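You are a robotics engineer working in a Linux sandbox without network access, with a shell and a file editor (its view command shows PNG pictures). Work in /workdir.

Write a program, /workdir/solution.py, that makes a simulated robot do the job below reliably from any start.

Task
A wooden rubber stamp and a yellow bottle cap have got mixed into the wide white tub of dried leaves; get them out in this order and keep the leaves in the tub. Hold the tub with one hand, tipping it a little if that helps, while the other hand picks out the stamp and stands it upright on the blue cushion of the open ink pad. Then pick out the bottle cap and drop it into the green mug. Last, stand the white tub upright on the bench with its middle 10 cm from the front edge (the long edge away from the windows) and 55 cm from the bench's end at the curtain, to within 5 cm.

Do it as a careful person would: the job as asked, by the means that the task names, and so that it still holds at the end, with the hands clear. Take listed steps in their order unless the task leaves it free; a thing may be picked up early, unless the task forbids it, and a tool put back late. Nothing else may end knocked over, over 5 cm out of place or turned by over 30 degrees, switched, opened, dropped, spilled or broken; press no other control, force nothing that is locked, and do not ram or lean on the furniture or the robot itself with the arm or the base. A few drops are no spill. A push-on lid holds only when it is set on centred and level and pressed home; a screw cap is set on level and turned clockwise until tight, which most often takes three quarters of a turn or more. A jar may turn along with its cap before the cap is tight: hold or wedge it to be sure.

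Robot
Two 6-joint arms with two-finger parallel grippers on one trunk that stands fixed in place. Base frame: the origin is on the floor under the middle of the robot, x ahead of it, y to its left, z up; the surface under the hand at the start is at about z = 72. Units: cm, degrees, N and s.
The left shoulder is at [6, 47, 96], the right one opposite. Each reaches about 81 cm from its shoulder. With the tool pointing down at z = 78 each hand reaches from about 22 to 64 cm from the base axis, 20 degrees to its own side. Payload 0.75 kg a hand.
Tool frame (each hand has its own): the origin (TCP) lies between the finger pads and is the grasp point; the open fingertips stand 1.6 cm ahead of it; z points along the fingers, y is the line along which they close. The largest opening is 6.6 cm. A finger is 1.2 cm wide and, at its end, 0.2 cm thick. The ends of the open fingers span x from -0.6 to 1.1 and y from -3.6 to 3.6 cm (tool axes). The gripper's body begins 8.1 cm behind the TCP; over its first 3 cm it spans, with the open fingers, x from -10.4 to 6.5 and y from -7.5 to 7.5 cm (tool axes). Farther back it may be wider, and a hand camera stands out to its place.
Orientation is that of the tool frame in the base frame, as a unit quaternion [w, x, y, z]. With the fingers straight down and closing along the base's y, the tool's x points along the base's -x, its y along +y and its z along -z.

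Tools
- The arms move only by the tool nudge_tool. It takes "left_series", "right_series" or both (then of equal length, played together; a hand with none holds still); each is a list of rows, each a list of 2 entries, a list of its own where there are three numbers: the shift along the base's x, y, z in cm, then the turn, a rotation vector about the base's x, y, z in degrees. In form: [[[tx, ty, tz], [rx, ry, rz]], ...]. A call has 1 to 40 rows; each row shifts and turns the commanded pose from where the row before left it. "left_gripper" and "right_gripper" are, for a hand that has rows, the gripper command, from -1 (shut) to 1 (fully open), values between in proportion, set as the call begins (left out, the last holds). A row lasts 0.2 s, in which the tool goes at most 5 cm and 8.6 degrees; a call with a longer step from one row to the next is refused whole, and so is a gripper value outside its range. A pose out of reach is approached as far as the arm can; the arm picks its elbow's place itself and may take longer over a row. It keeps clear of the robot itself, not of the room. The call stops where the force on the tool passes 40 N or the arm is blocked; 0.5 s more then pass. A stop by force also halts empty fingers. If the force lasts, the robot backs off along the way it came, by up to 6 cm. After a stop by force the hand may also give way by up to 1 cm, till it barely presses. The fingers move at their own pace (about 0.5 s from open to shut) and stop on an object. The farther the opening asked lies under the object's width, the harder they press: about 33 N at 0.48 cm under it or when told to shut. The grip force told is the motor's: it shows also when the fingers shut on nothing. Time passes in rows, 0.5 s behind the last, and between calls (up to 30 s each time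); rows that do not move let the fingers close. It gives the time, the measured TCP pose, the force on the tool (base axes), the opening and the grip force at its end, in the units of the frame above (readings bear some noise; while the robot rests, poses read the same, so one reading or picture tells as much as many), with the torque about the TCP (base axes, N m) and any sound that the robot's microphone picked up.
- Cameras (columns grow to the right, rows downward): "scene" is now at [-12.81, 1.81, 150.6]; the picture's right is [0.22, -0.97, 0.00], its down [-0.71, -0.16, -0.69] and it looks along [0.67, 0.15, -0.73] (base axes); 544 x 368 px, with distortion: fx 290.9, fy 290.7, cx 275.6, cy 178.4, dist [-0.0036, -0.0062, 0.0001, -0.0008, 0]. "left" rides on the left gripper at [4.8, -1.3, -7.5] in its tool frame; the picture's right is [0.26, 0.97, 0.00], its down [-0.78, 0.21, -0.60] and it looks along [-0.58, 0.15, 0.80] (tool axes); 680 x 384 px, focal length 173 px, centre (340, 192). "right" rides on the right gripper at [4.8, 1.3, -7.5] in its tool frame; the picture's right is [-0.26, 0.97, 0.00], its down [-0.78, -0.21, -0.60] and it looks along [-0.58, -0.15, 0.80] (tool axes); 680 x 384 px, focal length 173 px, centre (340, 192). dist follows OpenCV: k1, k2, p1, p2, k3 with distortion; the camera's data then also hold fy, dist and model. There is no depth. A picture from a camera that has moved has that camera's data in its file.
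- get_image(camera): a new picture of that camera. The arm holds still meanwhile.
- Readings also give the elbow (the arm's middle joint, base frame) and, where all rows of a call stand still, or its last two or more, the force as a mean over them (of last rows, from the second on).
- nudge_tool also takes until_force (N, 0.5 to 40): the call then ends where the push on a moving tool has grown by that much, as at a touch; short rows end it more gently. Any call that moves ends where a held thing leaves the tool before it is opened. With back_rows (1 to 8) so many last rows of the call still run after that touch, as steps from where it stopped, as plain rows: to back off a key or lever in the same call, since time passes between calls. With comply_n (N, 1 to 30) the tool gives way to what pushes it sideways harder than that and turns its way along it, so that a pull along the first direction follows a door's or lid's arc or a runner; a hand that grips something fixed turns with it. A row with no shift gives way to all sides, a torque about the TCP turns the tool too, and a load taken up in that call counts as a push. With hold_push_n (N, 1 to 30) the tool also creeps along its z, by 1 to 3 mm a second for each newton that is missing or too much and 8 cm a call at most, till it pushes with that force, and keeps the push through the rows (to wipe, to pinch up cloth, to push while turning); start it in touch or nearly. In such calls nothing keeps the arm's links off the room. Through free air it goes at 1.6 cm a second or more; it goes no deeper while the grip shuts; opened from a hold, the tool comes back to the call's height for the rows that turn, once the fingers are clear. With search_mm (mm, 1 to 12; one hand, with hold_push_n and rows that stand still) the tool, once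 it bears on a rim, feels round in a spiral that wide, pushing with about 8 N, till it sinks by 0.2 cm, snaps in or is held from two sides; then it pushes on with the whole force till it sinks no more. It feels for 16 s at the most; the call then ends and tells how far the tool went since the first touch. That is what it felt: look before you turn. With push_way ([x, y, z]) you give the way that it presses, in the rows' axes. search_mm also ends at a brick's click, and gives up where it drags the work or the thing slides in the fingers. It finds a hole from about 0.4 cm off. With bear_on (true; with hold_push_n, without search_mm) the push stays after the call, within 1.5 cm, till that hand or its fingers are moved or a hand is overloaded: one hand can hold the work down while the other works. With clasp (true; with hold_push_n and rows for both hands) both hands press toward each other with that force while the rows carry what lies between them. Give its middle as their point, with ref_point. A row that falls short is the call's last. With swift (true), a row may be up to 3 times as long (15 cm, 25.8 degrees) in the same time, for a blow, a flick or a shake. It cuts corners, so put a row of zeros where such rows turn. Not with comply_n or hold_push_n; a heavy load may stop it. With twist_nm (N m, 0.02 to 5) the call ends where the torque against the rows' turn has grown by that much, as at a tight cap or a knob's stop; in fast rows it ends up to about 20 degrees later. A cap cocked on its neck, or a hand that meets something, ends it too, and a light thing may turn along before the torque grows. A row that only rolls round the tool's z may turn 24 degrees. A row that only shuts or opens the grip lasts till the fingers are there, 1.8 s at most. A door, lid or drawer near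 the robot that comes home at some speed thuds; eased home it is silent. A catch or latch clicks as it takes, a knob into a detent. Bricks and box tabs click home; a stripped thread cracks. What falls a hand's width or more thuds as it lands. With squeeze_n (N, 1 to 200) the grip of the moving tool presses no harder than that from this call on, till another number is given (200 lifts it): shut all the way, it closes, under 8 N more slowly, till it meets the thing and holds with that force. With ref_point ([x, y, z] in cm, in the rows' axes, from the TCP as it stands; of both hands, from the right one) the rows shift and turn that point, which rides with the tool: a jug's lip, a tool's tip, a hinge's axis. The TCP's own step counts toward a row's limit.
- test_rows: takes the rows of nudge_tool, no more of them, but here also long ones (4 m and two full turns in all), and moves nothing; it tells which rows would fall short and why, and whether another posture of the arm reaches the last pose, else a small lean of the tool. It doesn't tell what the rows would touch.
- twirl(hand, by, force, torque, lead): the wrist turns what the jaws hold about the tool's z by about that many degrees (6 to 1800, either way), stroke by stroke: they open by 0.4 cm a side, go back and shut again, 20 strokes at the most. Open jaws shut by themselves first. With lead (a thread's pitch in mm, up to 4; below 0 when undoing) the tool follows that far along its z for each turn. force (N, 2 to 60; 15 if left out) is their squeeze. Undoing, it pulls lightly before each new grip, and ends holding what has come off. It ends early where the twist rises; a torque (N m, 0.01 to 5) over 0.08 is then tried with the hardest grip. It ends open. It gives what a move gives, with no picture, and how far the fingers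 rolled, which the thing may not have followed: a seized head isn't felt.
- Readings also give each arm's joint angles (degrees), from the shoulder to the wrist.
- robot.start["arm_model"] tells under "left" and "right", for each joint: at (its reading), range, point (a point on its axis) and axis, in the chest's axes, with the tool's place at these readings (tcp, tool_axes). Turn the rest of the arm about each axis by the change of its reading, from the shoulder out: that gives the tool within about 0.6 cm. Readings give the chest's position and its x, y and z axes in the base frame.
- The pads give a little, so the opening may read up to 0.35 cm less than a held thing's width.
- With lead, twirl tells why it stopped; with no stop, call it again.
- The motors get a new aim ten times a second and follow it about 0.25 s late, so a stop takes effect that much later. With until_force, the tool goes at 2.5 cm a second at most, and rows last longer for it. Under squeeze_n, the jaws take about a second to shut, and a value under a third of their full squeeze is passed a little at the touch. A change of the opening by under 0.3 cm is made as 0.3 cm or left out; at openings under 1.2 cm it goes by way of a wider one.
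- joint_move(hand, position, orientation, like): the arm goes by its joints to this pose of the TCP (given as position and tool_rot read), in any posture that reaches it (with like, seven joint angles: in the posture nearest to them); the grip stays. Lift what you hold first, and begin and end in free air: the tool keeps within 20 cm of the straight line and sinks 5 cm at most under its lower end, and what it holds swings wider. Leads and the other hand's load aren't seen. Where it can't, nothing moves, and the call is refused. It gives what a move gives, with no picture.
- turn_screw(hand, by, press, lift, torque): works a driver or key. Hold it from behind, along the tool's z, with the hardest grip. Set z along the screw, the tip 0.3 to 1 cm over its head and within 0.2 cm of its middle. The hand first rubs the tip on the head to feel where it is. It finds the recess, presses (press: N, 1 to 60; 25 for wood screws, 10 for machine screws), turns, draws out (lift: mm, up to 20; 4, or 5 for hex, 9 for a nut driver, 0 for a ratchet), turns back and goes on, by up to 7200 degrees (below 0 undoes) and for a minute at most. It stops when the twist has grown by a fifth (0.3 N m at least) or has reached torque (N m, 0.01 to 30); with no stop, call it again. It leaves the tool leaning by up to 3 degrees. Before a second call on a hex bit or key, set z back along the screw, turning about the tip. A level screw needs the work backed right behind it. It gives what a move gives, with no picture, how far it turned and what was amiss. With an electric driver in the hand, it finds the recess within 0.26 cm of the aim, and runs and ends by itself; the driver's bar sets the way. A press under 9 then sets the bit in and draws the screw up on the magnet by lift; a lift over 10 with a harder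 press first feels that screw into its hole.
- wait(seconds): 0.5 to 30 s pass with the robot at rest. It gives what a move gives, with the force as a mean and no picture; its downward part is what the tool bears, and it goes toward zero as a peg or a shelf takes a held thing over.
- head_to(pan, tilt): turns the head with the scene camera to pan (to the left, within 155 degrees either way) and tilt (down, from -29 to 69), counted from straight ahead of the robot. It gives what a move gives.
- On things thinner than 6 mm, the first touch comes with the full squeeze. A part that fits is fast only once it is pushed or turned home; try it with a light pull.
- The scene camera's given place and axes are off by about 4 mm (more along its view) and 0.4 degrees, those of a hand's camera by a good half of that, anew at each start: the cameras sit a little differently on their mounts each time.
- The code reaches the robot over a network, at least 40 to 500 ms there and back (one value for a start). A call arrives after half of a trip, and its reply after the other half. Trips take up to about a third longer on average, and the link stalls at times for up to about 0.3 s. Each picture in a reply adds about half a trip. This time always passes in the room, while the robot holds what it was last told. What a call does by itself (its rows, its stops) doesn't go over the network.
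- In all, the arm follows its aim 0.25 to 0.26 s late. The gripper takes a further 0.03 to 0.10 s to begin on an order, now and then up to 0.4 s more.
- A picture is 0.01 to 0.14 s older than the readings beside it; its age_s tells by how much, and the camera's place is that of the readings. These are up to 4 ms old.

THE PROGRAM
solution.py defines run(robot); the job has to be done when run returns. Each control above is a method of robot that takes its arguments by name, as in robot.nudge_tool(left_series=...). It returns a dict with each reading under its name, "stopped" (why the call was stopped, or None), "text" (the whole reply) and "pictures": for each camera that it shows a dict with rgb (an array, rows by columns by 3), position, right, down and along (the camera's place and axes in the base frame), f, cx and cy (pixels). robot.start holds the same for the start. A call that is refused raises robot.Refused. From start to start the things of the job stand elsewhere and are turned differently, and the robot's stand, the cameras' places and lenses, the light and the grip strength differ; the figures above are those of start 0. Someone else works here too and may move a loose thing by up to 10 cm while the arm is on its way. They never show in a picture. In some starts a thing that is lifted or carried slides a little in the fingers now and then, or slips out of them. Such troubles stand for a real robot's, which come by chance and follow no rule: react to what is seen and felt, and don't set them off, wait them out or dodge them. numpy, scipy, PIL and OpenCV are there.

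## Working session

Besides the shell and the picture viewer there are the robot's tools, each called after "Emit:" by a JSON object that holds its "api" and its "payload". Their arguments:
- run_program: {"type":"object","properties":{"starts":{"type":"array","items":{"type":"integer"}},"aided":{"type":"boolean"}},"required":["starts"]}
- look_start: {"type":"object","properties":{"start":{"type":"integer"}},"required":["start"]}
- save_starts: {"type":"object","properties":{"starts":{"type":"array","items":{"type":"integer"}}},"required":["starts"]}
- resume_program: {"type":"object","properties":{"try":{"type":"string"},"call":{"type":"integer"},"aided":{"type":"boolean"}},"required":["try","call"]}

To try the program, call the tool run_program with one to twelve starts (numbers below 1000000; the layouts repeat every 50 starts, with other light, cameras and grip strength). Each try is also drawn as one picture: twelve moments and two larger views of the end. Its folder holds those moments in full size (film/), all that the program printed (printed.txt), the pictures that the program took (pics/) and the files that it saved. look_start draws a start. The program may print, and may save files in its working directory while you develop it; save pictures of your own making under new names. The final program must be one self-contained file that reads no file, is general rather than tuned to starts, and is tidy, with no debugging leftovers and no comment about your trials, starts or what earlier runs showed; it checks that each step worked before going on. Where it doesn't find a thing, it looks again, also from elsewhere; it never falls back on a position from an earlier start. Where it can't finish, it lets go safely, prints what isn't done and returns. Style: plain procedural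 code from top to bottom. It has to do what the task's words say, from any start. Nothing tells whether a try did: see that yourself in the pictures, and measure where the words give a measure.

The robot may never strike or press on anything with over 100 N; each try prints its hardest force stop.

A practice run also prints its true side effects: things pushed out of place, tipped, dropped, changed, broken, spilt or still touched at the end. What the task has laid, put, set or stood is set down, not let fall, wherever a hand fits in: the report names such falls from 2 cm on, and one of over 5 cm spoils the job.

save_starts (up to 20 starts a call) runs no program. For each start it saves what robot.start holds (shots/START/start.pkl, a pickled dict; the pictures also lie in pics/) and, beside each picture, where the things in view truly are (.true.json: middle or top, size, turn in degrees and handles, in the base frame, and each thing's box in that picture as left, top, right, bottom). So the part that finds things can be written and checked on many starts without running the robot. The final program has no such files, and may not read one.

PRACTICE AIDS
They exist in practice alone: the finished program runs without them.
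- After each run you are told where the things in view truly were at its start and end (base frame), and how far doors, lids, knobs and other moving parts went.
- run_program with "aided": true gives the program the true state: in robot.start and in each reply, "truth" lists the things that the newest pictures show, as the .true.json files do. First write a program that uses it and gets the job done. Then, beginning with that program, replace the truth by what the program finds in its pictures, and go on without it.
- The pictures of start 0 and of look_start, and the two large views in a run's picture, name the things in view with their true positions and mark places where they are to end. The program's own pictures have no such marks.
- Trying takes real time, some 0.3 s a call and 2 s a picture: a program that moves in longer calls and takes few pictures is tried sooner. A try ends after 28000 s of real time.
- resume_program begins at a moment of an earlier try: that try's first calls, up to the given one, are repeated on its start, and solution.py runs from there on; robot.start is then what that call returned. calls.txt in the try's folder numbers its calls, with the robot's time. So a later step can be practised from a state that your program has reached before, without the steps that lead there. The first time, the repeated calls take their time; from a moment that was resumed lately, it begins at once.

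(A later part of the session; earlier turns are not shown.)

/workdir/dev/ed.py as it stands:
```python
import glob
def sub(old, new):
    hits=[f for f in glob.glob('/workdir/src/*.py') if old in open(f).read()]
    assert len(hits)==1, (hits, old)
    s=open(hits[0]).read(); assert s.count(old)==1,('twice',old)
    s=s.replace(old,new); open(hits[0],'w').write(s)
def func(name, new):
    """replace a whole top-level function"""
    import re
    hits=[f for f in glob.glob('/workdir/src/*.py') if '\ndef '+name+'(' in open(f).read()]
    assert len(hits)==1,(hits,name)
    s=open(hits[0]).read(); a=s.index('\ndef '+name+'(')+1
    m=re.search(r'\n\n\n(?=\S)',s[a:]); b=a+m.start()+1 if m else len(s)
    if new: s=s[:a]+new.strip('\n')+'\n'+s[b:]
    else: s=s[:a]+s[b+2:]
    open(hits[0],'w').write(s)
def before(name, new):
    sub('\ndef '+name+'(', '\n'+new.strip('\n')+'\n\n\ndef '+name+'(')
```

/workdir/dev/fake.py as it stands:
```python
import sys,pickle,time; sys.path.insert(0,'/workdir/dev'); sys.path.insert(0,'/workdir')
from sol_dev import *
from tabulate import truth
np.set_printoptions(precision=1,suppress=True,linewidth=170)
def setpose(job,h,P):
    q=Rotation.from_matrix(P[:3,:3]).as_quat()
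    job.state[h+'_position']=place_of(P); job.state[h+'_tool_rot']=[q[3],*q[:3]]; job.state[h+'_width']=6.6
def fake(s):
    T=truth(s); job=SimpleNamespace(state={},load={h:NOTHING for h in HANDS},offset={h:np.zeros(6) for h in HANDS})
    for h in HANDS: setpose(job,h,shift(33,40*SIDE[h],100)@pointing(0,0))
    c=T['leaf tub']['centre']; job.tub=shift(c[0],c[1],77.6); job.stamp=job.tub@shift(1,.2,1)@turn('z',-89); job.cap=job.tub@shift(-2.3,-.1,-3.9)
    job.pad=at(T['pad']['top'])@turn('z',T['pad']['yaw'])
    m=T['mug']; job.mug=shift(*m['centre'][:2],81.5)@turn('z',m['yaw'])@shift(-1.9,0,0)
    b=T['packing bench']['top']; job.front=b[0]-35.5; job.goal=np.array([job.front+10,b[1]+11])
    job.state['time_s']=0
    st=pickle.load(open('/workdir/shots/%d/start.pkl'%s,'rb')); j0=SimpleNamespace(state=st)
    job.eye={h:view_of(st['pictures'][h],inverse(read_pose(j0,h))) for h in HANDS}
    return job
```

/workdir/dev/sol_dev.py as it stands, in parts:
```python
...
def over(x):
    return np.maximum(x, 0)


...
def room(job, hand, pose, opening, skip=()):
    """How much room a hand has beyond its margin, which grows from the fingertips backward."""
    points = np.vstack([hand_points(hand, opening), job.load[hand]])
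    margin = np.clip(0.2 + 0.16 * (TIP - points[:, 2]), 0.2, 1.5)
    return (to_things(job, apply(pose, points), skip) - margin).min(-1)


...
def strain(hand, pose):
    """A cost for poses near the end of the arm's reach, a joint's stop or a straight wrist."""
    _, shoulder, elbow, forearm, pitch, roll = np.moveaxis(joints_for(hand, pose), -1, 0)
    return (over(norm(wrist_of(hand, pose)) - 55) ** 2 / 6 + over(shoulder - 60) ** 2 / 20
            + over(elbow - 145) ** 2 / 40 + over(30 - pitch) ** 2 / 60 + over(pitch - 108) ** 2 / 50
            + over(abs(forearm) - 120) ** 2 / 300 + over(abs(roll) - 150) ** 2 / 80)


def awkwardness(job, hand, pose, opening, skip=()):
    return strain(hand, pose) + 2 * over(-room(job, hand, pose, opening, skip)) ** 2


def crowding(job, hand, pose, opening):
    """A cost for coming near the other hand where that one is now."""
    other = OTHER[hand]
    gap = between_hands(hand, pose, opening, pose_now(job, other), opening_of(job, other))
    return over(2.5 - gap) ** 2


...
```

```bash
cd /workdir; cat src/30_planning.py
```

```text
# ---------------------------------------------------------------------------------- planning

def hand_boxes(hand):
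    """The gripper's rail, its camera, the bracket opposite and the wrist, in the tool frame."""
    camera = sorted((-0.4 * SIDE[hand], -2.6 * SIDE[hand]))
    return [((-3.2, -7.4, -11.2), (2.2, 7.4, -8)), ((2.2, camera[0], -9), (6.5, camera[1], -6.8)),
            ((-11.3, -2.3, -14), (-3.2, 2.3, -8.1)), ((-3.2, -3.2, -23), (3.2, 3.2, -11.2))]


BODY_POINTS = {hand: np.vstack([box_edges(*box, spacing=3.1) for box in hand_boxes(hand)])
               for hand in HANDS}
STAMP_POINTS = np.vstack([box_edges((-3.1, -1.3, -KNOB_HEIGHT), (3.1, 1.3, -4.2), 3.2),
                          circle(KNOB_RADIUS, count=6), [(0, 0, KNOB_RADIUS)]])
NOTHING = np.zeros((0, 3))
TUB_POINTS = np.vstack([circle(TUB_RADIUS, count=24), circle(4.7, -TUB_HEIGHT, count=24)])


def finger_points(opening, sides=(-1, 1), spacing=1.3, faces=(0, 1)):
    """Points along the fingers' edges; face 0 is the inner one."""
    back = np.arange(0, 6.8, spacing)
    half_width, thickness = 0.6 + 0.33 * back, 0.2 + 0.345 * back
    return np.vstack([np.column_stack([0.2 + a * half_width, b * (opening / 2 + c * thickness), TIP - back])
                      for a in (-1, 1) for b in sides for c in faces])


def hand_points(hand, opening):
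    return np.vstack([finger_points(opening), BODY_POINTS[hand]])


def outside(*excess):
    """The distance to a solid from the excesses over its bounds; below zero inside it."""
    return np.sqrt(sum(over(e) ** 2 for e in excess)) + np.minimum(np.maximum.reduce(excess), 0)


def coordinates(points, frame=np.eye(4)):
    return np.ascontiguousarray(np.moveaxis(apply(inverse(frame), points), -1, 0), np.float32)


def to_box(xyz, low, high):
    return outside(*[np.maximum(a - c, c - b) for c, a, b in zip(xyz, low, high)])


def to_hand(points, hand, pose, opening):
    x, y, z = xyz = coordinates(points, pose)
    back, aside = TIP - z, abs(y) - opening / 2
    fingers = outside(0.95 * (abs(x - 0.2) - np.minimum(0.6 + 0.33 * back, 2.8)),
                      np.maximum(0.95 * (aside - np.minimum(0.2 + 0.345 * back, 2.7)), -aside),
                      np.maximum(-back, back - 9.7))
    return np.minimum.reduce([fingers] + [to_box(xyz, *box) for box in hand_boxes(hand)])


def to_tub_wall(points, tub):
    x, y, z = coordinates(points, tub)
    middle = TUB_RADIUS - TUB_WALL / 2 + np.tan(np.radians(TUB_SLOPE)) * np.minimum(z, 0)
    return outside(abs(np.hypot(x, y) - middle) - TUB_WALL / 2, z)


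def to_stamp(points, stamp):
    x, y, z = xyz = coordinates(points, stamp)
    return np.minimum(to_box(xyz, (-3.1, -1.3, -KNOB_HEIGHT), (3.1, 1.3, -4.2)),
                      outside(np.hypot(x, y) - KNOB_RADIUS, abs(z + 2) - 3.6))


def to_things(job, points, skip=()):
    """The distance from each point to the surroundings and to the things that are not skipped."""
    x, _, z = coordinates(points)
    gaps = [np.maximum(x - PLATFORM_FRONT, z - PLATFORM_TOP)]
    if job.front is not None:   # the back half of the bench is cluttered, low at first, then high
        gaps += [np.maximum(job.front + 29 - x, z - BENCH - 3), job.front + 41 - x]
    if job.pad is not None:
        gaps.append(to_box(coordinates(points, job.pad), (-5.5, -3.6, -9), (5.5, 10.8, 0.2)))
    if job.mug is not None:
        mug = coordinates(points, job.mug)
        gaps += [outside(np.hypot(mug[0], mug[1]) - MUG_RADIUS - 0.5, mug[2]),
                 to_box(mug, (0, -1.5, -12), (8, 1.5, -1))]
    if 'bench' not in skip:
        gaps.append(z - BENCH)
    if 'tub' not in skip and job.tub is not None:
        gaps.append(to_tub_wall(points, job.tub))
    if 'stamp' not in skip and job.stamp is not None:
        gaps.append(to_stamp(points, job.stamp))
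    return np.minimum.reduce(gaps)


def room(job, hand, pose, opening, skip=()):
    """How much room a hand has beyond its margin, which grows from the fingertips backward."""
    points = np.vstack([hand_points(hand, opening), job.load[hand]])
    margin = np.clip(0.2 + 0.16 * (TIP - points[:, 2]), 0.2, 1.5)
    return (to_things(job, apply(pose, points), skip) - margin).min(-1)


def between_hands(hand, pose, opening, other_pose, other_opening):
    other = OTHER[hand]
    ours = to_hand(apply(pose, hand_points(hand, opening)), other, other_pose, other_opening)
    theirs = to_hand(apply(other_pose, hand_points(other, other_opening)), hand, pose, opening)
    return np.minimum(ours.min(-1), theirs.min(-1))


def strain(hand, pose):
    """A cost for poses near the end of the arm's reach, a joint's stop or a straight wrist."""
    _, shoulder, elbow, forearm, pitch, roll = np.moveaxis(joints_for(hand, pose), -1, 0)
    return (over(norm(wrist_of(hand, pose)) - 55) ** 2 / 6 + over(shoulder - 60) ** 2 / 20
            + over(elbow - 145) ** 2 / 40 + over(30 - pitch) ** 2 / 60 + over(pitch - 108) ** 2 / 50
            + over(abs(forearm) - 120) ** 2 / 300 + over(abs(roll) - 150) ** 2 / 80)


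def awkwardness(job, hand, pose, opening, skip=()):
    return strain(hand, pose) + 2 * over(-room(job, hand, pose, opening, skip)) ** 2


def crowding(job, hand, pose, opening):
    """A cost for coming near the other hand where that one is now."""
    other = OTHER[hand]
    gap = between_hands(hand, pose, opening, pose_now(job, other), opening_of(job, other))
    return over(2.5 - gap) ** 2


def turning(job, hand, pose):
    """A cost for the way that the joints have to go."""
    return (norm(joints_for(hand, pose) - joints_now(job, hand)) / 200) ** 2


def rim_grip(where, lean, flip, height=0.0):
    """The tool's pose, in the tub's frame, that pinches the wall at the azimuth `where`.

    The fingers lie flat on the wall and lean along it; the more they lean, the less deep they
    can go, since the wall is round. `height` lifts the tool along the wall and a little inward,
    since the arm drifts outward on its way down.
    """
    depth, angle = np.interp(abs(lean), (25, 55), (2.0, 1.2)), np.radians(abs(lean))
    behind = depth / np.tan(np.radians(72) - angle)
    bulge = (behind + 1.2 * np.cos(angle)) ** 2 / (8 * TUB_RADIUS)
    return (turn('z', where) @ shift(TUB_RADIUS - TUB_WALL / 2 - bulge / 2, 0, 0) @ turn('y', TUB_SLOPE)
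            @ shift(-0.06 * height, np.sign(lean) * np.minimum(abs(lean) / 15, 1) * behind / 4,
                    height - depth + 0.6 * np.sin(angle))
            @ turn('x', lean) @ turn('y', 180) @ turn('z', 90 + 180 * np.round(flip))
            @ shift(-0.2, 0, -TIP))


RIM_OPENING, CAP_OPENING, STAMP_LIFT = 3.1, 4.05, 6.6
PRICE_LIMIT = 5.0   # a grasp that costs more than this would bump into something


def plan_view(job, hand, target, distance, steep=20, apart=0):
    """A pose from which the hand's camera looks down at a point, ahead of the open fingers.

    The line of sight keeps within `steep` of the vertical, and the camera moves by `apart` at least.
    """
    def pose_for(heading, tilt, roll):
        return at(target) @ pointing(heading, tilt, roll) @ shift(-2.5, 0, -distance)

    def cost(*values):
        pose = pose_for(*values)
        eye, eye_now = (place_of(tool @ shift(4.8, 0, -7.5)) for tool in (pose, pose_now(job, hand)))
        slant = np.degrees(np.arccos((eye - target)[:, 2] / norm(eye - target)))
        return (awkwardness(job, hand, pose, FULL_OPENING) + crowding(job, hand, pose, FULL_OPENING)
                + (over(slant - steep) / 15) ** 2 + (over(apart - norm((eye - eye_now)[:, :2])) / 3) ** 2
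                + turning(job, hand, pose))

    return pose_for(*minimise(cost, (-180, 0, -180), (180, 45, 180), 600)[0])


def plan_glance(job, hand, pose, name, least):
    """A pose at least so far above the given one, and turned much alike, from which the hand's camera
    sees the whole outline of a thing, clear of the fingers and of what they hold."""
    eye, points = job.eye[hand], apply(getattr(job, name), OUTLINES[name][1][0][::3])
    held, opening = project(eye, job.load[hand])[:, 0], opening_of(job, hand)

    def cost(x, y, z, tilt):
        poses = shift(x, y, z) @ pose @ turn('y', tilt)
        column, row = np.moveaxis(project(eye, apply(inverse(poses), points)), -1, 0)
        hidden = over(18 - row) + over(row - 145) + over(abs(column - eye.centre[0]) - 290)
        if len(held):
            hidden += over(np.minimum(column - held.min(), held.max() - column) + 10)
        return ((hidden ** 2).mean(1) / 60 + over(2 - room(job, hand, poses, opening)) ** 2
                + strain(hand, poses) + crowding(job, hand, poses, opening)
                + (x * x + y * y + z * z) / 200 + (tilt / 12) ** 2)

    best, price = minimise(cost, (-16, -16, least, -35), (16, 16, least + 12, 35), 700, 12)
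    note(job, '   glance', name, best, price)  #D
    return shift(*best[:3]) @ pose @ turn('y', best[3])


def stamp_grasp(heading, tilt, roll, flip, depth):
    """The tool's pose in the stamp's frame."""
    return pointing(heading, tilt, roll + 180 * np.round(flip)) @ shift(-0.2, 0, depth)


def stamp_on_pad(half_turn, askew):
    return turn('z', 180 * np.round(half_turn) + askew) @ shift(0, 0, KNOB_HEIGHT)


def tub_room(job, tub):
    """How far the tub would be from other things; the stamp counts only once it is out."""
    skip = ['tub', 'bench'] + ['stamp'] * in_tub(job, job.stamp)
    return to_things(job, apply(tub, TUB_POINTS), skip).min(-1)


def in_tub(job, thing):
    return bool(thing is not None and norm((place_of(thing) - place_of(job.tub))[:2]) < TUB_RADIUS + 0.5)


def station_cost(job, tub):
    """The cost of standing the tub somewhere for a while: clear of things and not yet at its goal."""
    spare = tub_room(job, tub)
    spot = place_of(tub)[:, :2]
    return (over(1.5 - spare) ** 2 + over(7.7 - norm(spot - job.goal)) ** 2
            + over(job.front + 7.2 - spot[:, 0]) ** 2 + (norm(spot - place_of(job.tub)[:2]) / 30) ** 2)


def plan_stamp(job, hand, with_hold, may_move):
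    """Choose the hand's grasp on the knob, the other hand's on the tub and the tub's place."""
    other, fallen = OTHER[hand], float(tilt_of(job.stamp) > 1)
    opening = FULL_OPENING - 1.6 * fallen

    def cost(heading, tilt, roll, flip, depth, half_turn, askew, where, lean, hold_flip, x, y):
        grasp, moved = stamp_grasp(heading, tilt, roll, flip, depth), shift(x, y, 0)
        taken = moved @ job.stamp @ grasp
        lifted = shift(0, 0, STAMP_LIFT) @ taken
        placed = job.pad @ stamp_on_pad(half_turn, askew) @ grasp
        swing = norm(joints_for(hand, lifted) - joints_for(hand, placed)) / 250
        wall = to_tub_wall(apply(job.stamp @ grasp, hand_points(hand, opening)), job.tub).min(-1)
        liking = swing ** 2 + (askew / 14) ** 2 + ((tilt - 30) / 40) ** 2 + (depth - 0.3) ** 2
        total = (awkwardness(job, hand, taken, opening, ['stamp', 'tub'])
                 + awkwardness(job, hand, placed, FULL_OPENING, ['stamp'])
                 + strain(hand, taken @ shift(0, 0, -6)) + strain(hand, shift(0, 0, 4) @ placed)
                 + 2 * over(0.9 - wall) ** 2 + 10 * over(0.2 - wall) ** 2
                 + (roll / 50) ** 2 + 1.5 * np.round(flip) + liking / (1 + 3 * fallen))
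        if with_hold:
            hold = moved @ job.tub @ rim_grip(SIDE[hand] * where, lean, hold_flip)
            total += awkwardness(job, other, hold, RIM_OPENING, ['tub', 'stamp']) + (lean / 80) ** 2
            total += strain(other, shift(0, 0, 7) @ hold)
            total += fallen * over(0.5 - to_stamp(apply(hold, finger_points(RIM_OPENING)),
                                                  moved @ job.stamp).min(-1)) ** 2
        else:
            hold = pose_now(job, other)
            total += turning(job, hand, taken)
        if may_move:
            total += station_cost(job, moved @ job.tub)
        stamps = [apply(shift(x, y, z) @ job.stamp, STAMP_POINTS) for z in (0, STAMP_LIFT)]
        gaps = [between_hands(hand, pose, opening, hold, 1) for pose in (taken, lifted)]
        gaps += [to_hand(points, other, hold, 1).min(-1) + 0.5 for points in stamps]
        return total + over(2.2 - np.minimum.reduce(gaps)) ** 2

    free, askew = 12 * may_move, 10 + 18 * fallen
    best, price = minimise(cost, (-180, 5, -40, 0, 0.3 - fallen, 0, -askew, -290, -54, 0, -free, -free),
                           (180, 62 + 23 * fallen, 40, fallen, 0.3, 1, askew, -50, 54, 1, free, free),
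                           int((7000 if with_hold else 1500) * (1 + 2 * fallen)), 18)
    return SimpleNamespace(grasp=stamp_grasp(*best[:5]), opening=opening, price=price, yaw=0,
                           best=best,  #D
                           grip=(SIDE[hand] * best[7], *best[8:10]), tub=shift(*best[10:], 0) @ job.tub)


def plan_placing(job, hand, grasp):
    """The stamp's pose on the cushion that is handiest with this grasp, in the cushion's frame."""
    def cost(half_turn, askew):
        placed = job.pad @ stamp_on_pad(half_turn, askew) @ grasp
        return (awkwardness(job, hand, placed, FULL_OPENING) + strain(hand, shift(0, 0, 4) @ placed)
                + turning(job, hand, placed) + (askew / 14) ** 2)

    return stamp_on_pad(*minimise(cost, (0, -28), (1, 28), 120, 6)[0])


def plan_tipping(job, hand, middle):
    """Poses that take a point of a lifted thing over the tub's middle and tip it, so that leaves slide off."""
    tool, opening, holder = pose_now(job, hand), opening_of(job, hand), pose_now(job, OTHER[hand])
    share, way = np.linspace(0, 1, 5)[:, None], (place_of(job.tub) - middle) * (1, 1, 0)
    over_tub = at(middle + np.minimum(2 * share, 1)[..., None] * way)

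    def poses_for(direction, yaw, up):
        return (over_tub @ shift(0, 0, up * share) @ turn('z', direction) @ turn('y', 48 * share)
                @ turn('z', yaw * share - direction) @ at(-middle) @ tool)

    def cost(direction, yaw, up):
        poses = poses_for(direction, yaw, up)[1:]
        load_gap = to_hand(apply(poses, job.load[hand]), OTHER[hand], holder, 1).min(-1)
        return (2 * (awkwardness(job, hand, poses, opening) + crowding(job, hand, poses, opening)
                     + over(1.5 - load_gap) ** 2).mean(0) + (yaw / 90) ** 2 + (up / 4) ** 2)

    best, price = minimise(cost, (-180, -80, 0), (180, 80, 4), 600)
    note(job, '   tipping', best, price)  #D
    return poses_for(*best[:, None])[:, 0]


def cap_grasp(heading, tilt, flip, short):
    """The tool's pose from the cap's middle, with the fingertips just above the cap's foot."""
    low = 0.35 + 0.6 * np.sin(np.radians(tilt)) - CAP_HEIGHT / 2
    return (turn('z', heading) @ shift(-short, 0, low) @ pointing(0, tilt, 180 * np.round(flip))
            @ shift(-0.2, 0, -TIP))


def plan_cap(job, hand, with_hold, may_move):
    """Choose the hand's grasp on the cap, the other hand's on the tub and the tub's place and turn."""
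    other, cap = OTHER[hand], at(place_of(inverse(job.tub) @ job.cap))
    side = azimuth(place_of(cap))

    def tub_for(x, y, yaw):
        return shift(x, y, 0) @ job.tub @ turn('z', yaw)

    def cost(heading, tilt, flip, short, where, lean, hold_flip, x, y, yaw):
        tub = tub_for(x, y, yaw)
        taken = tub @ cap @ cap_grasp(side + heading, tilt, flip, short)
        fingers = to_tub_wall(apply(taken, finger_points(CAP_OPENING, spacing=0.25, faces=[1])), tub).min(-1)
        body = to_tub_wall(apply(taken, BODY_POINTS[hand]), tub).min(-1)
        total = (awkwardness(job, hand, taken, CAP_OPENING, ['tub'])
                 + strain(hand, taken @ shift(0, 0, -7)) + (tilt / 90) ** 2 + (short / 0.5) ** 2
                 + 16 * over(0.3 - fingers) ** 2 + 60 * over(0.1 - fingers) ** 2 + over(1.2 - body) ** 2)
        if with_hold:
            hold = tub @ rim_grip(side + where, lean, hold_flip)
            total += awkwardness(job, other, hold, RIM_OPENING, ['tub'])
        else:
            hold = pose_now(job, other)
            total += turning(job, hand, taken)
        gaps = [between_hands(hand, taken @ shift(0, 0, -back), CAP_OPENING, hold, 0.7) for back in (0, 3)]
        total += 3 * over(1.4 - np.minimum(*gaps)) ** 2
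        return total + station_cost(job, tub) + (yaw / 200) ** 2 if may_move else total

    free = np.array([16, 16, 165]) * may_move
    fan = 40 if with_hold and norm(place_of(cap)[:2]) > 1.2 else 180
    options = [minimise(cost, np.r_[-fan, 0, 0, -0.5, -fan - 5, lean - 10, 0, -free],
                        np.r_[fan, 34, 1, 0.5, fan + 5, lean + 10, 1, free], 5000 if may_move else 2500, 18)
               for lean in ((-48, 48) if with_hold else (0,))]
    best, price = min(options, key=lambda option: option[1])
    return SimpleNamespace(grasp=cap_grasp(yaw_of(job.tub) - yaw_of(job.cap) + side + best[0], *best[1:4]),
                           opening=CAP_OPENING, grip=(side + best[4], *best[5:7]), tub=tub_for(*best[7:]),
                           best=best,  #D
                           yaw=best[9], price=price)


def plan_lift(job, hand):
    """The end of a straight way up out of the tub that keeps off its wall and off the other hand."""
    start, opening = pose_now(job, hand), opening_of(job, hand)
    shares = np.array([[0.15], [0.3], [0.5], [0.75], [1]])

    def cost(x, y):
        poses = shift(x * shares, y * shares, 7.5 * shares) @ start
        return (3 * awkwardness(job, hand, poses, opening, ['bench']) + crowding(job, hand, poses, opening)
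                + (x * x + y * y) / 100).sum(0)

    return shift(*minimise(cost, (-8, -8), (8, 8), 200, 8)[0], 7.5) @ start


def plan_drop(job, hand):
    """The tool's pose, from the middle of the mug's rim, that has the cap just inside the mug."""
    def pose_for(heading, tilt, roll):
        return shift(0, 0, -1) @ pointing(heading, tilt, roll) @ at(-job.load[hand].mean(0))

    def cost(heading, tilt, roll):
        pose = at(place_of(job.mug)) @ pose_for(heading, tilt, roll)
        return (awkwardness(job, hand, shift(0, 0, 3.5) @ pose, CAP_OPENING) + (tilt / 12) ** 2
                + crowding(job, hand, pose, CAP_OPENING) + turning(job, hand, pose))

    return pose_for(*minimise(cost, (-180, 0, -180), (180, 30, 180), 600)[0])


def tub_path(start, end, yaw, bow, shares):
    """The tub's poses on a way that may bow to one side; one row of poses for each share."""
    line = end - place_of(start)[:2]
    aside = line[..., ::-1] * (-1, 1) / (norm(line)[..., None] + 1e-6) * np.asarray(bow)[..., None]
    steps = [line * s + aside * np.sin(np.pi * s) for s in shares]
    return np.array([shift(step[..., 0], step[..., 1], 0) @ start @ turn('z', yaw * s)
                     for step, s in zip(steps, shares)])


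def plan_carry(job, hand, end, yaw):
    """Choose a grip and a way to take the tub to a spot, turned by `yaw` unless that is None."""
    def cost(where, lean, flip, x, y, turned, bow):
        tubs = tub_path(job.tub, end + np.column_stack([x, y]), turned, bow, np.linspace(0, 1, 5))
        holds = tubs @ rim_grip(where, lean, flip)
        spare = tub_room(job, tubs[1:])
        total = (awkwardness(job, hand, holds, RIM_OPENING, ['tub']).max(0)
                 + strain(hand, tubs[[0, -1]] @ rim_grip(where, lean, flip, 6)).sum(0)
                 + 2 * over(1.2 - spare.min(0)) ** 2 + (x * x + y * y) / 3 + (bow / 15) ** 2
                 + (lean / 70) ** 2)
        rolls = abs(np.diff(joints_for(hand, holds), axis=0)).max((0, 2))
        return total + over(rolls - 50) / 10 + (turned / 200 if yaw is None else (turned - yaw) / 12) ** 2

    best, price = minimise(cost, (-180, -42, 0, -3, -3, -150, -9), (180, 42, 1, 3, 3, 150, 9), 1200, 18)
    return SimpleNamespace(hand=hand, grip=best[:3], end=end + best[3:5], yaw=best[5], bow=best[6],
                           price=price)
```

```bash
cd /workdir; cat src/10_geometry.py src/40_motion.py src/70_debug.py; cat build.py; cat dev/t30.py
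```

```text
"""Get a rubber stamp and a bottle cap out of a tub of leaves, then stand the tub at its place.

Lengths are in cm and angles in degrees. A pose is a 4 x 4 matrix in the base frame, and most
geometry functions take whole arrays of poses. `job` holds the robot, its last readings and what
has been seen of the things so far.
"""
from types import SimpleNamespace

import cv2
import numpy as np
from scipy.optimize import least_squares
from scipy.spatial.transform import Rotation

# The robot. Joints: waist, shoulder, elbow, forearm roll, wrist pitch, wrist roll.
HANDS = ('left', 'right')
OTHER = {'left': 'right', 'right': 'left'}
SIDE = {'left': 1, 'right': -1}
SHOULDER = {'left': (6, 47, 96), 'right': (6, -47, 96)}
UPPER_ARM, FOREARM, WRIST_TO_TCP = 30.59, 30.0, 19.97
JOINT_FRICTION = np.array([0.2, 1.3, 0.55, 0.2, 0.2, 0.2])   # how far a joint trails its aim
JOINT_DOUBT = np.array([0.7, 1.2, 1.5, 2.0, 2.5, 2.0])        # how far its reading may be off
FULL_OPENING, TIP = 6.6, 1.6
PLATFORM_FRONT, PLATFORM_TOP = 18.0, 83.3

# The things. Heights are counted from the bench top.
BENCH = 72.0
GOAL_FROM_FRONT, GOAL_FROM_END = 10.0, 55.0
TUB_RADIUS, TUB_HEIGHT, TUB_WALL, TUB_SLOPE = 5.9, 5.6, 0.5, 12.5
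TUB_FLOOR, LEAF_LEVEL = 0.4, 1.5
MUG_RADIUS, MUG_HEIGHT = 3.9, 9.5
CUSHION_SIZE, CUSHION_HEIGHT = (10.15, 6.35), 1.4
KNOB_RADIUS, KNOB_HEIGHT = 1.6, 6.2
CAP_RADIUS, CAP_HEIGHT = 1.6, 1.3


class Unfinished(Exception):
    """A step could not be done, although it was tried again."""


# ---------------------------------------------------------------------------------- geometry

def over(x):
    return np.maximum(x, 0)


def norm(v):
    return np.sqrt((np.asarray(v) ** 2).sum(-1))


def wrap(angle, period=360):
    return (angle + period / 2) % period - period / 2


def azimuth(v):
    return np.degrees(np.arctan2(v[..., 1], v[..., 0]))


def shift(x, y, z):
    x, y, z = np.broadcast_arrays(x, y, z)
    pose = np.tile(np.eye(4), x.shape + (1, 1))
    pose[..., :3, 3] = np.stack([x, y, z], -1)
    return pose


def turn(axis, angle):
    angle = np.radians(angle)
    i, j = {'x': (1, 2), 'y': (2, 0), 'z': (0, 1)}[axis]
    pose = np.tile(np.eye(4), np.shape(angle) + (1, 1))
    pose[..., i, i] = pose[..., j, j] = np.cos(angle)
    pose[..., j, i] = np.sin(angle)
    pose[..., i, j] = -np.sin(angle)
    return pose


def twist(x, y, z):
    return turn('z', z) @ turn('y', y) @ turn('x', x)


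def place_of(pose):
    return pose[..., :3, 3]


def at(point):
    return shift(*np.moveaxis(np.asarray(point, float), -1, 0))


def yaw_of(pose):
    return azimuth(pose[..., :3, 0])


def tilt_of(pose):
    return np.degrees(np.arccos(np.clip(pose[..., 2, 2], -1, 1)))


def apply(pose, points):
    return points @ np.swapaxes(pose[..., :3, :3], -1, -2) + pose[..., None, :3, 3]


def inverse(pose):
    return np.linalg.inv(pose)


def rotation_between(a, b):
    """The rotation vector, about the base's axes, that turns pose a into pose b."""
    turned = b[..., :3, :3] @ np.swapaxes(a[..., :3, :3], -1, -2)
    return Rotation.from_matrix(turned).as_rotvec(degrees=True)


def blend(a, b, shares):
    """Poses on the straight way from a to b."""
    poses = at(place_of(a) + np.outer(shares, place_of(b) - place_of(a)))
    turns = Rotation.from_rotvec(np.outer(shares, rotation_between(a, b)), degrees=True)
    poses[:, :3, :3] = turns.as_matrix() @ a[:3, :3]
    return poses


def pointing(heading, tilt, roll=0):
    """A tool tilted from straight down toward a heading; unrolled, its camera is underneath."""
    return turn('z', heading) @ turn('y', 180 - tilt) @ turn('z', roll)


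def tool_pose(hand, joints):
    q = np.moveaxis(joints, -1, 0)
    return (at(SHOULDER[hand]) @ turn('z', q[0]) @ turn('y', q[1]) @ shift(0, 0, UPPER_ARM)
            @ turn('y', q[2]) @ shift(0, 0, FOREARM)
            @ turn('z', q[3]) @ turn('y', q[4]) @ turn('z', q[5]) @ shift(0, 0, WRIST_TO_TCP))


def wrist_of(hand, pose):
    """The wrist's place as seen from the shoulder."""
    return place_of(pose) - WRIST_TO_TCP * pose[..., :3, 2] - SHOULDER[hand]


def joints_for(hand, pose):
    wrist = wrist_of(hand, pose)
    reach = np.clip(norm(wrist), 5, UPPER_ARM + FOREARM - 0.01)
    line = np.degrees(np.arccos(wrist[..., 2] / norm(wrist)))
    excess = UPPER_ARM ** 2 - FOREARM ** 2
    above = np.degrees(np.arccos((reach ** 2 + excess) / (2 * UPPER_ARM * reach)))
    below = np.degrees(np.arccos((reach ** 2 - excess) / (2 * FOREARM * reach)))
    rest = turn('y', -line - below) @ turn('z', -azimuth(wrist)) @ pose
    return np.stack([azimuth(wrist), line - above, above + below, azimuth(rest[..., :3, 2]),
                     tilt_of(rest), 180 - azimuth(rest[..., 2, :3]) % 360], -1)


def minimise(cost, low, high, samples=1200, rounds=14):
    """Random search in a box that closes in on its best finds; gives the best and its cost."""
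    rng = np.random.default_rng(0)
    low, high = np.array(low, float), np.array(high, float)
    tried = rng.uniform(low, high, (samples, len(low)))
    costs = cost(*tried.T)
    for k in range(rounds):
        best = np.argsort(costs)[:max(6, int(samples / 20 * 0.78 ** k))]
        noise = rng.normal(size=(samples // 6, len(low))) * (high - low) * 0.1 * 0.78 ** k
        fresh = np.clip(tried[rng.choice(best, len(noise))] + noise, low, high)
        tried, costs = np.vstack([tried[best], fresh]), np.r_[costs[best], cost(*fresh.T)]
    return tried[costs.argmin()], costs.min()


def circle(radius, z=0.0, count=16):
    angles = np.linspace(0, 2 * np.pi, count, endpoint=False)
    return np.column_stack([radius * np.cos(angles), radius * np.sin(angles), np.full(count, z)])


def box_edges(low, high, spacing=100):
    """Points along the edges of a box."""
    lines = [np.linspace(a, b, int(np.ceil((b - a) / spacing)) + 1) for a, b in zip(low, high)]
    grid = np.stack(np.meshgrid(*lines), -1).reshape(-1, 3)
    return grid[((grid == low) | (grid == high)).sum(1) >= 2]


# ------------------------------------------------------------------------------------ motion

def read_pose(job, hand):
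    w, x, y, z = job.state[hand + '_tool_rot']
    pose = at(job.state[hand + '_position'])
    pose[:3, :3] = Rotation.from_quat([x, y, z, w]).as_matrix()
    return pose


def joints_read(job, hand):
    return joints_for(hand, read_pose(job, hand))


def joints_now(job, hand):
    """The joint angles, corrected by what the hand's camera has told about them."""
    return joints_read(job, hand) + job.offset[hand]


def pose_now(job, hand):
    return tool_pose(hand, joints_now(job, hand))


def opening_of(job, hand):
    return job.state[hand + '_width']


def lead_of(job, hand):
    """How far each joint's aim lies ahead of it, as a share of its friction."""
    return np.clip((job.aim[hand] - joints_read(job, hand)) / JOINT_FRICTION, -1, 1)


def send(job, hand, aims):
    """Take the arm's aim through a row of joint angles; False if the arm was stopped."""
    start = joints_read(job, hand) + JOINT_FRICTION * lead_of(job, hand)
    poses, rows = tool_pose(hand, np.vstack([start, aims])), []
    for step, turned in zip(np.diff(place_of(poses), axis=0), rotation_between(poses[:-1], poses[1:])):
        count = int(max(norm(step) / 4.5, norm(turned) / 8)) + 1
        rows += [[(step / count).tolist(), (turned / count).tolist()]] * count
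    if sabotage(job, hand, rows): return False  #D
    for k in range(0, len(rows), 40):
        job.state = job.robot.nudge_tool(**{hand + '_series': rows[k:k + 40]})
        if job.state['stopped']:
            note(job, 'STOPPED', hand, job.state['stopped'], job.state[hand + '_force'])  #D
            job.aim[hand] = joints_read(job, hand)
            return False
    job.aim[hand] = aims[-1]
    return True


def play(job, hand, path):
    """Follow a path of joint angles, leading each joint by its friction; False if it was stopped."""
    last, lead, aims = joints_now(job, hand), lead_of(job, hand), []
    for joints in path:
        last, lead = joints, np.clip(lead + (joints - last) / 0.1, -1, 1)
        aims.append(joints + JOINT_FRICTION * lead - job.offset[hand])
    return send(job, hand, aims)


def rest(job, hand):
    """Take the lead off the joints, since they creep after it, but for a light push downward."""
    send(job, hand, [joints_read(job, hand) + JOINT_FRICTION * (0, 0.4, 0, 0, 0, 0)])


def is_at(job, hand, target, tolerance):
    """Whether a hand is within so many cm of a pose; 5 degrees count as 1 cm."""
    pose = pose_now(job, hand)
    return max(norm(place_of(target) - place_of(pose)), norm(rotation_between(pose, target)) / 5) < tolerance


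def paced(poses, pace):
    """Shares of a way, one for each row, that start and end gently; `pace` is in cm a row."""
    length = max(norm(np.diff(place_of(poses), axis=0)).sum(),
                 norm(rotation_between(poses[:-1], poses[1:])).sum() / 2.5)
    even = np.linspace(0, 1, int(1.3 * length / pace) + 3)[1:]
    return even - 0.1 * np.sin(2 * np.pi * even)


def move(job, hand, target, pace=2.0, tolerance=0.25, corrections=2):
    """Go straight to a pose and correct what is left over; False if the arm was stopped or blocked."""
    for attempt in range(corrections + 1):
        if is_at(job, hand, target, tolerance):
            break
        start = pose_now(job, hand)
        shares = paced(np.array([start, target]), pace)
        if not play(job, hand, joints_for(hand, blend(start, target, shares))):
            return False
        note(job, '   move', hand, attempt, 'left', place_of(pose_now(job, hand)) - place_of(target), rotation_between(target, pose_now(job, hand)), level=2)  #D
        before, after = (norm(place_of(target) - place_of(pose)) for pose in (start, pose_now(job, hand)))
        if attempt > 0 and after > max(1.1, 0.7 * before):
            note(job, 'BLOCKED', hand)  #D
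            return False
    return True


def sweep(job, hand, poses, pace=1.5):
    """Go through a row of poses without a halt."""
    joints = np.vstack([joints_now(job, hand), joints_for(hand, poses[1:])])
    shares, marks = paced(poses, pace), np.linspace(0, 1, len(poses))
    return play(job, hand, np.column_stack([np.interp(shares, marks, joint) for joint in joints.T]))


def travel(job, hand, target):
    """Go to a pose by the joints, bending the way round whatever lies on it."""
    start, end, other = joints_now(job, hand), joints_for(hand, target), OTHER[hand]
    opening, shares = opening_of(job, hand), np.linspace(0, 1, 19)

    def path_for(bend, shares):
        return start + shares[:, None] * (end - start) + np.sin(np.pi * shares)[:, None] * bend

    def spare(poses):
        gap = between_hands(hand, poses, opening, pose_now(job, other), opening_of(job, other))
        return np.minimum(room(job, hand, poses, opening), gap - 1)

    ends = spare(tool_pose(hand, np.array([start, end])))
    wanted = np.minimum(2, np.minimum(ends[0] + 6 * shares, ends[1] + 6 * (1 - shares)))

    def cost(*bend):
        bend = np.stack(bend, -1)
        path = path_for(bend[:, None], shares)
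        limits = over(20 - path[..., 4]) + over(path[..., 1] - 66) + over(abs(path[..., 5]) - 170)
        short = over(wanted - spare(tool_pose(hand, path)))
        return (short ** 2 + (limits / 10) ** 2).sum(1) + (norm(bend) / 50) ** 2

    bend = np.zeros(6)
    if cost(*bend[:, None])[0] > 0.15:
        widest = np.array([20, 30, 30, 40, 30, 50])
        bend, price = minimise(cost, -widest, widest, 240, 10)
        note(job, '   bend', hand, bend, price)  #D
    rows = paced(tool_pose(hand, path_for(bend, shares)), 3.0)
    return play(job, hand, path_for(bend, rows)) and move(job, hand, target, tolerance=0.8, corrections=1)


def set_fingers(job, hand, opening, squeeze=200):
    """Open or shut the fingers; gives the opening that they reach."""
    job.state = job.robot.nudge_tool(**{hand + '_series': [[[0, 0, 0], [0, 0, 0]]] * 2,
                                        hand + '_gripper': 2 * opening / FULL_OPENING - 1},
                                     squeeze_n=squeeze)
    note(job, '   fingers', hand, opening, '->', opening_of(job, hand), job.state[hand + '_grip_force'], job.state['stopped'])  #D
    return opening_of(job, hand)


def park(job, hand):
    """Take a hand out of the scene camera's view of the bench."""
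    target = shift(33, 40 * SIDE[hand], 100) @ pointing(-20 * SIDE[hand], 0)
    for attempt in range(3):
        if is_at(job, hand, target, 4):
            return
        if attempt > 0:
            move(job, hand, pose_now(job, hand) @ shift(0, 0, -4), corrections=0)
        travel(job, hand, target)

#D{
import pickle
def fmt(a):
    if isinstance(a, (np.ndarray, list, tuple)):
        return '[' + ' '.join(fmt(v) for v in a) + ']'
    if isinstance(a, (float, np.floating)):
        return '%.2f' % a if abs(a) < 10 else '%.1f' % a
    if isinstance(a, SimpleNamespace):
        return ' '.join(k + '=' + fmt(v) for k, v in vars(a).items())
    return str(a)
LINES = []
def note(job, *a, level=1):
    LINES.append('%5.1f ' % job.state['time_s'] + ' '.join(fmt(v) for v in a))
def draw(job, view, sets, label, hull=False):
    again = job.drawn and job.drawn[-1][0] == len(job.pictures)
    im = job.drawn.pop()[1] if again else view.rgb.copy()
    for pts in sets:
        u = np.int32(np.clip(project(view, pts), -999, 1999) * 16)
        if hull:
            cv2.polylines(im, [cv2.convexHull(u)], True, (0, 255, 255), 1, cv2.LINE_AA, 4)
        else:
            for p in u: cv2.circle(im, (int(p[0]), int(p[1])), 12, (255, 0, 0), -1, cv2.LINE_AA, 4)
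    cv2.putText(im, '%d %s' % (len(job.pictures) - 1, label), (4, 355 if again else 378 if len(im) > 370 else 364), 0, 0.7, (255, 255, 0), 2)
    job.drawn.append((len(job.pictures), im))
def see_only(job, cam):
    draw(job, take_view(job, cam), [], cam)
SABOTAGE = False
def setup_debug(job):
    job.rng = np.random.default_rng(int(abs(job.state['left_position'][0] * 1000 + job.state['right_position'][2] * 77000)))
    job.drop_at = {'left': job.rng.uniform(3, 75), 'right': job.rng.uniform(3, 22)} if SABOTAGE else {}
def sabotage(job, hand, rows):
    if hand not in job.drop_at or not len(job.load[hand]): return False
    n = int(job.drop_at[hand]); job.drop_at[hand] -= len(rows)
    if n >= len(rows): return False
    del job.drop_at[hand]
    job.robot.nudge_tool(**{hand + '_series': rows[:max(n, 1)]})
    job.state = job.robot.nudge_tool(**{hand + '_series': [[[0, 0, 0], [0, 0, 0]]] * 3, hand + '_gripper': 0.4})
    set_fingers(job, hand, 0)
    note(job, 'SABOTAGE', hand, place_of(pose_now(job, hand)))
    job.aim[hand] = joints_read(job, hand)
    return True
def dump(job):
    open('log.txt', 'w').write('\n'.join(LINES) + '\n')
    pickle.dump(dict(pictures=job.pictures, drawn=job.drawn), open('log.pkl', 'wb'))
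    print('time', job.state['time_s'], 'pictures', len(job.pictures))
#D}
import glob,sys,re
src=''.join(open(f).read() for f in sorted(glob.glob('/workdir/src/[0-9]*.py')))
open('/workdir/dev/sol_dev.py','w').write(src)
final='--final' in sys.argv
if final:
    src=re.sub(r'(?ms)^#D\{.*?^#D\}\n','',src)
    src=''.join(l for l in src.splitlines(True) if not l.rstrip().endswith('#D'))
if '--lib' not in sys.argv: open('/workdir/solution.py','w').write(src.rstrip()+'\n')
print('lines',src.count('\n'))

import symtable,builtins,ast
top=symtable.symtable(src,'s','exec'); defined={s.get_name() for s in top.get_symbols() if s.is_assigned() or s.is_imported() or s.is_namespace()}|set(dir(builtins))
used=set()
def walk(t):
    for s in t.get_symbols():
        if s.is_referenced() and (s.is_global() or t is top):
            used.add(s.get_name())
            if s.get_name() not in defined: print('UNDEFINED',s.get_name(),'in',t.get_name())
    for c in t.get_children(): walk(c)
walk(top)
print('unused:',sorted(defined-used-set(dir(builtins))-{'run'}))
if final: print('long lines',[i+1 for i,l in enumerate(src.splitlines()) if len(l)>110])
import sys; sys.path.insert(0,'/workdir/dev')
from fake import *
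import sol_dev as S
for s in (33,0,12,23,31,38):
    job=fake(s); job.state['left_width']=job.state['right_width']=2.8
    if s==33: job.tub=shift(40.3,8,77.6); job.front+=1; job.goal+=(1,0)
    job.stamp=job.pad@stamp_on_pad(0,0)
    for r,a in ((2.3,180),(1.5,90),(3.4,0)):
        c=place_of(job.tub)[:2]+r*np.array([np.cos(np.radians(a)),np.sin(np.radians(a))])
        job.cap=at(place_of(lying_cap(job,*c)))
        q=plan_cap(job,'right',True,True)
        T=q.tub@inverse(job.tub); tk=at(place_of(T@job.cap))@turn('z',q.yaw)@q.grasp; H=q.tub@rim_grip(*q.grip)
        old=job.tub,dict(job.state); job.tub=q.tub; setpose(job,'left',H); setpose(job,'right',tk); job.state['left_width']=.5; job.state['right_width']=3.0
        job.load['right']=np.vstack([circle(CAP_RADIUS + 0.3, z, 8) for z in (0.8, 2)])
        E=plan_lift(job,'right'); setpose(job,'right',E); job.state['right_width']=3.0
        m=apply(E,job.load['right']).mean(0); W=plan_tipping(job,'right',m)
        print(s,r,'price %.1f'%q.price,place_of(q.tub)[:2],'lifted',m-place_of(q.tub),S.LINES[-1][9:],'gap',between_hands('right',W,3.0,H,.5),'room',room(job,'right',W,3.0),'tilt',180-tilt_of(W[-1]))
        job.load['right']=NOTHING; job.tub,job.state=old
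```

```bash
cd /workdir; python - <<'E'
import sys; sys.path.insert(0,'/workdir/dev')
from ed import *
sub('''    """Poses that take a point of a lifted thing over the tub's middle and tip it, so that leaves slide off."""''','''    """Poses that take a lifted thing's `middle` over the tub and tip it, so that leaves slide off."""''')
sub('''        return (2 * (awkwardness(job, hand, poses, opening) + crowding(job, hand, poses, opening)
                     + over(1.5 - load_gap) ** 2).mean(0) + (yaw / 90) ** 2 + (up / 4) ** 2)''','''        return (2 * (strain(hand, poses) + 2 * over(0.9 - room(job, hand, poses, opening)) ** 2
                     + crowding(job, hand, poses, opening) + over(1.5 - load_gap) ** 2).mean(0)
                + (yaw / 90) ** 2 + (up / 4) ** 2)''')
E
python build.py; timeout 560 python dev/t30.py
```

```text
lines 1637
unused: []
33 2.3 price 2.5 [30.6 -1.5] lifted [ 2.2 -4.4  3. ] tipping [-60.0 -51.2 0.16] 0.39 gap [4.6 3.6 3.  2.7 2.2] room [0.2 1.3 2.2 1.9 0.9] tilt 36.71082533262668
33 1.5 price 1.8 [30.7 -1.6] lifted [ 1.9 -4.9  3. ] tipping [-59.3 -54.5 0.96] 0.44 gap [5.2 4.2 3.  2.8 2.4] room [0.2 1.4 2.5 2.  1.6] tilt 37.19850714987001
33 3.4 price 2.8 [41.3  2.7] lifted [-2.1  0.4  4.4] tipping [157.6 1.52 0.02] 0.00 gap [3.3 3.1 3.1 3.5 3.9] room [2.8 3.  2.6 2.2 1.8] tilt 63.96229429007148
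0 2.3 price 0.6 [39.2 -7.6] lifted [ 0.8 -2.4  3. ] tipping [-23.7 -25.2 0.18] 0.08 gap [3.8 3.4 3.5 3.5 3.5] room [2.  1.3 1.6 0.9 0.9] tilt 54.476692306706454
0 1.5 price 0.4 [39.7 -7.5] lifted [ 0.4 -3.1  3. ] tipping [-95.8 -22.2 0.45] 0.07 gap [4.  3.3 2.5 3.3 3.6] room [1.7 1.3 1.1 0.9 0.9] tilt 65.78969706553181
0 3.4 price 0.6 [43.  -6.1] lifted [ 0.7 -3.1  4.2] tipping [-149.0 21.5 0.06] 0.06 gap [4.5 3.5 2.6 3.2 3.1] room [0.9 1.4 1.4 1.2 0.9] tilt 57.931592005242564
12 2.3 price 0.5 [34.  -7.6] lifted [ 0.4 -2.3  3. ] tipping [-109.0 8.20 0.25] 0.01 gap [3.8 3.6 3.4 3.9 3.9] room [2.1 3.1 3.1 2.1 0.9] tilt 67.37169673962626
12 1.5 price 0.4 [34.4 -7.9] lifted [-0.3 -3.3  3. ] tipping [-89.5 3.31 0.31] 0.01 gap [4.  3.7 3.3 4.  4.2] room [1.7 2.7 3.1 1.8 0.9] tilt 66.12367582177187
12 3.4 price 0.6 [40.6  0.1] lifted [-1.9 -1.   4.2] tipping [156.1 6.87 0.06] 0.01 gap [3.7 3.2 2.8 3.3 3.8] room [3.1 2.7 3.3 2.7 0.9] tilt 68.07246317638104
23 2.3 price 1.5 [35.1  1.9] lifted [-2.3 -1.7  3. ] tipping [173.5 23.3 0.06] 0.07 gap [3.8 3.5 3.1 3.7 3.8] room [1.2 1.1 0.9 0.9 1. ] tilt 57.94472187548979
23 1.5 price 0.7 [35.1  2. ] lifted [-2.1 -1.9  3. ] tipping [177.4 23.5 0.08] 0.07 gap [3.8 3.5 3.1 3.8 3.8] room [1.4 1.2 0.9 0.9 1. ] tilt 58.446941574916806
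23 3.4 price 0.5 [35.2  2.2] lifted [-0.1 -3.2  4.2] tipping [-35.8 -18.7 0.14] 0.08 gap [4.4 3.2 2.2 2.7 2.6] room [1.  1.7 2.8 3.9 4.5] tilt 31.456913726453394
31 2.3 price 1.1 [ 35.1 -11.9] lifted [ 1.1 -2.4  3. ] tipping [-25.0 0.00 0.00] 0.00 gap [4.  3.9 3.6 3.5 3.4] room [2.  2.9 3.1 2.2 1.1] tilt 58.94337025692731
31 1.5 price 0.8 [ 35.2 -12. ] lifted [ 0.3 -3.2  3. ] tipping [-64.5 -0.00 0.00] 0.00 gap [4.  3.8 3.6 3.8 3.8] room [1.7 2.7 3.3 2.3 1.1] tilt 63.89793036998208
31 3.4 price 0.5 [35.2  2.1] lifted [-0.  -3.1  4.2] tipping [-35.0 -17.8 0.31] 0.05 gap [4.4 3.3 2.4 2.9 2.7] room [1.  1.7 2.9 4.  4.7] tilt 31.255521628688484
38 2.3 price 0.8 [40.2 -2.8] lifted [-1.8 -1.4  3. ] tipping [-27.7 -28.9 1.60] 0.35 gap [2.5 2.3 3.5 3.4 3.5] room [2.  1.  0.9 1.9 0.8] tilt 52.32627937064197
38 1.5 price 0.5 [32.2  2.6] lifted [-0.9 -2.6  3. ] tipping [-54.5 -45.7 0.01] 0.26 gap [3.8 3.6 3.  2.8 2.5] room [1.2 1.5 1.8 3.3 2.8] tilt 37.20077274426322
38 3.4 price 0.3 [38.6  0.3] lifted [-1.1 -2.3  4.2] tipping [145.6 13.0 0.16] 0.02 gap [3.9 3.3 2.7 3.3 3.7] room [2.1 1.2 0.9 1.1 0.9] tilt 65.11700802283727
```

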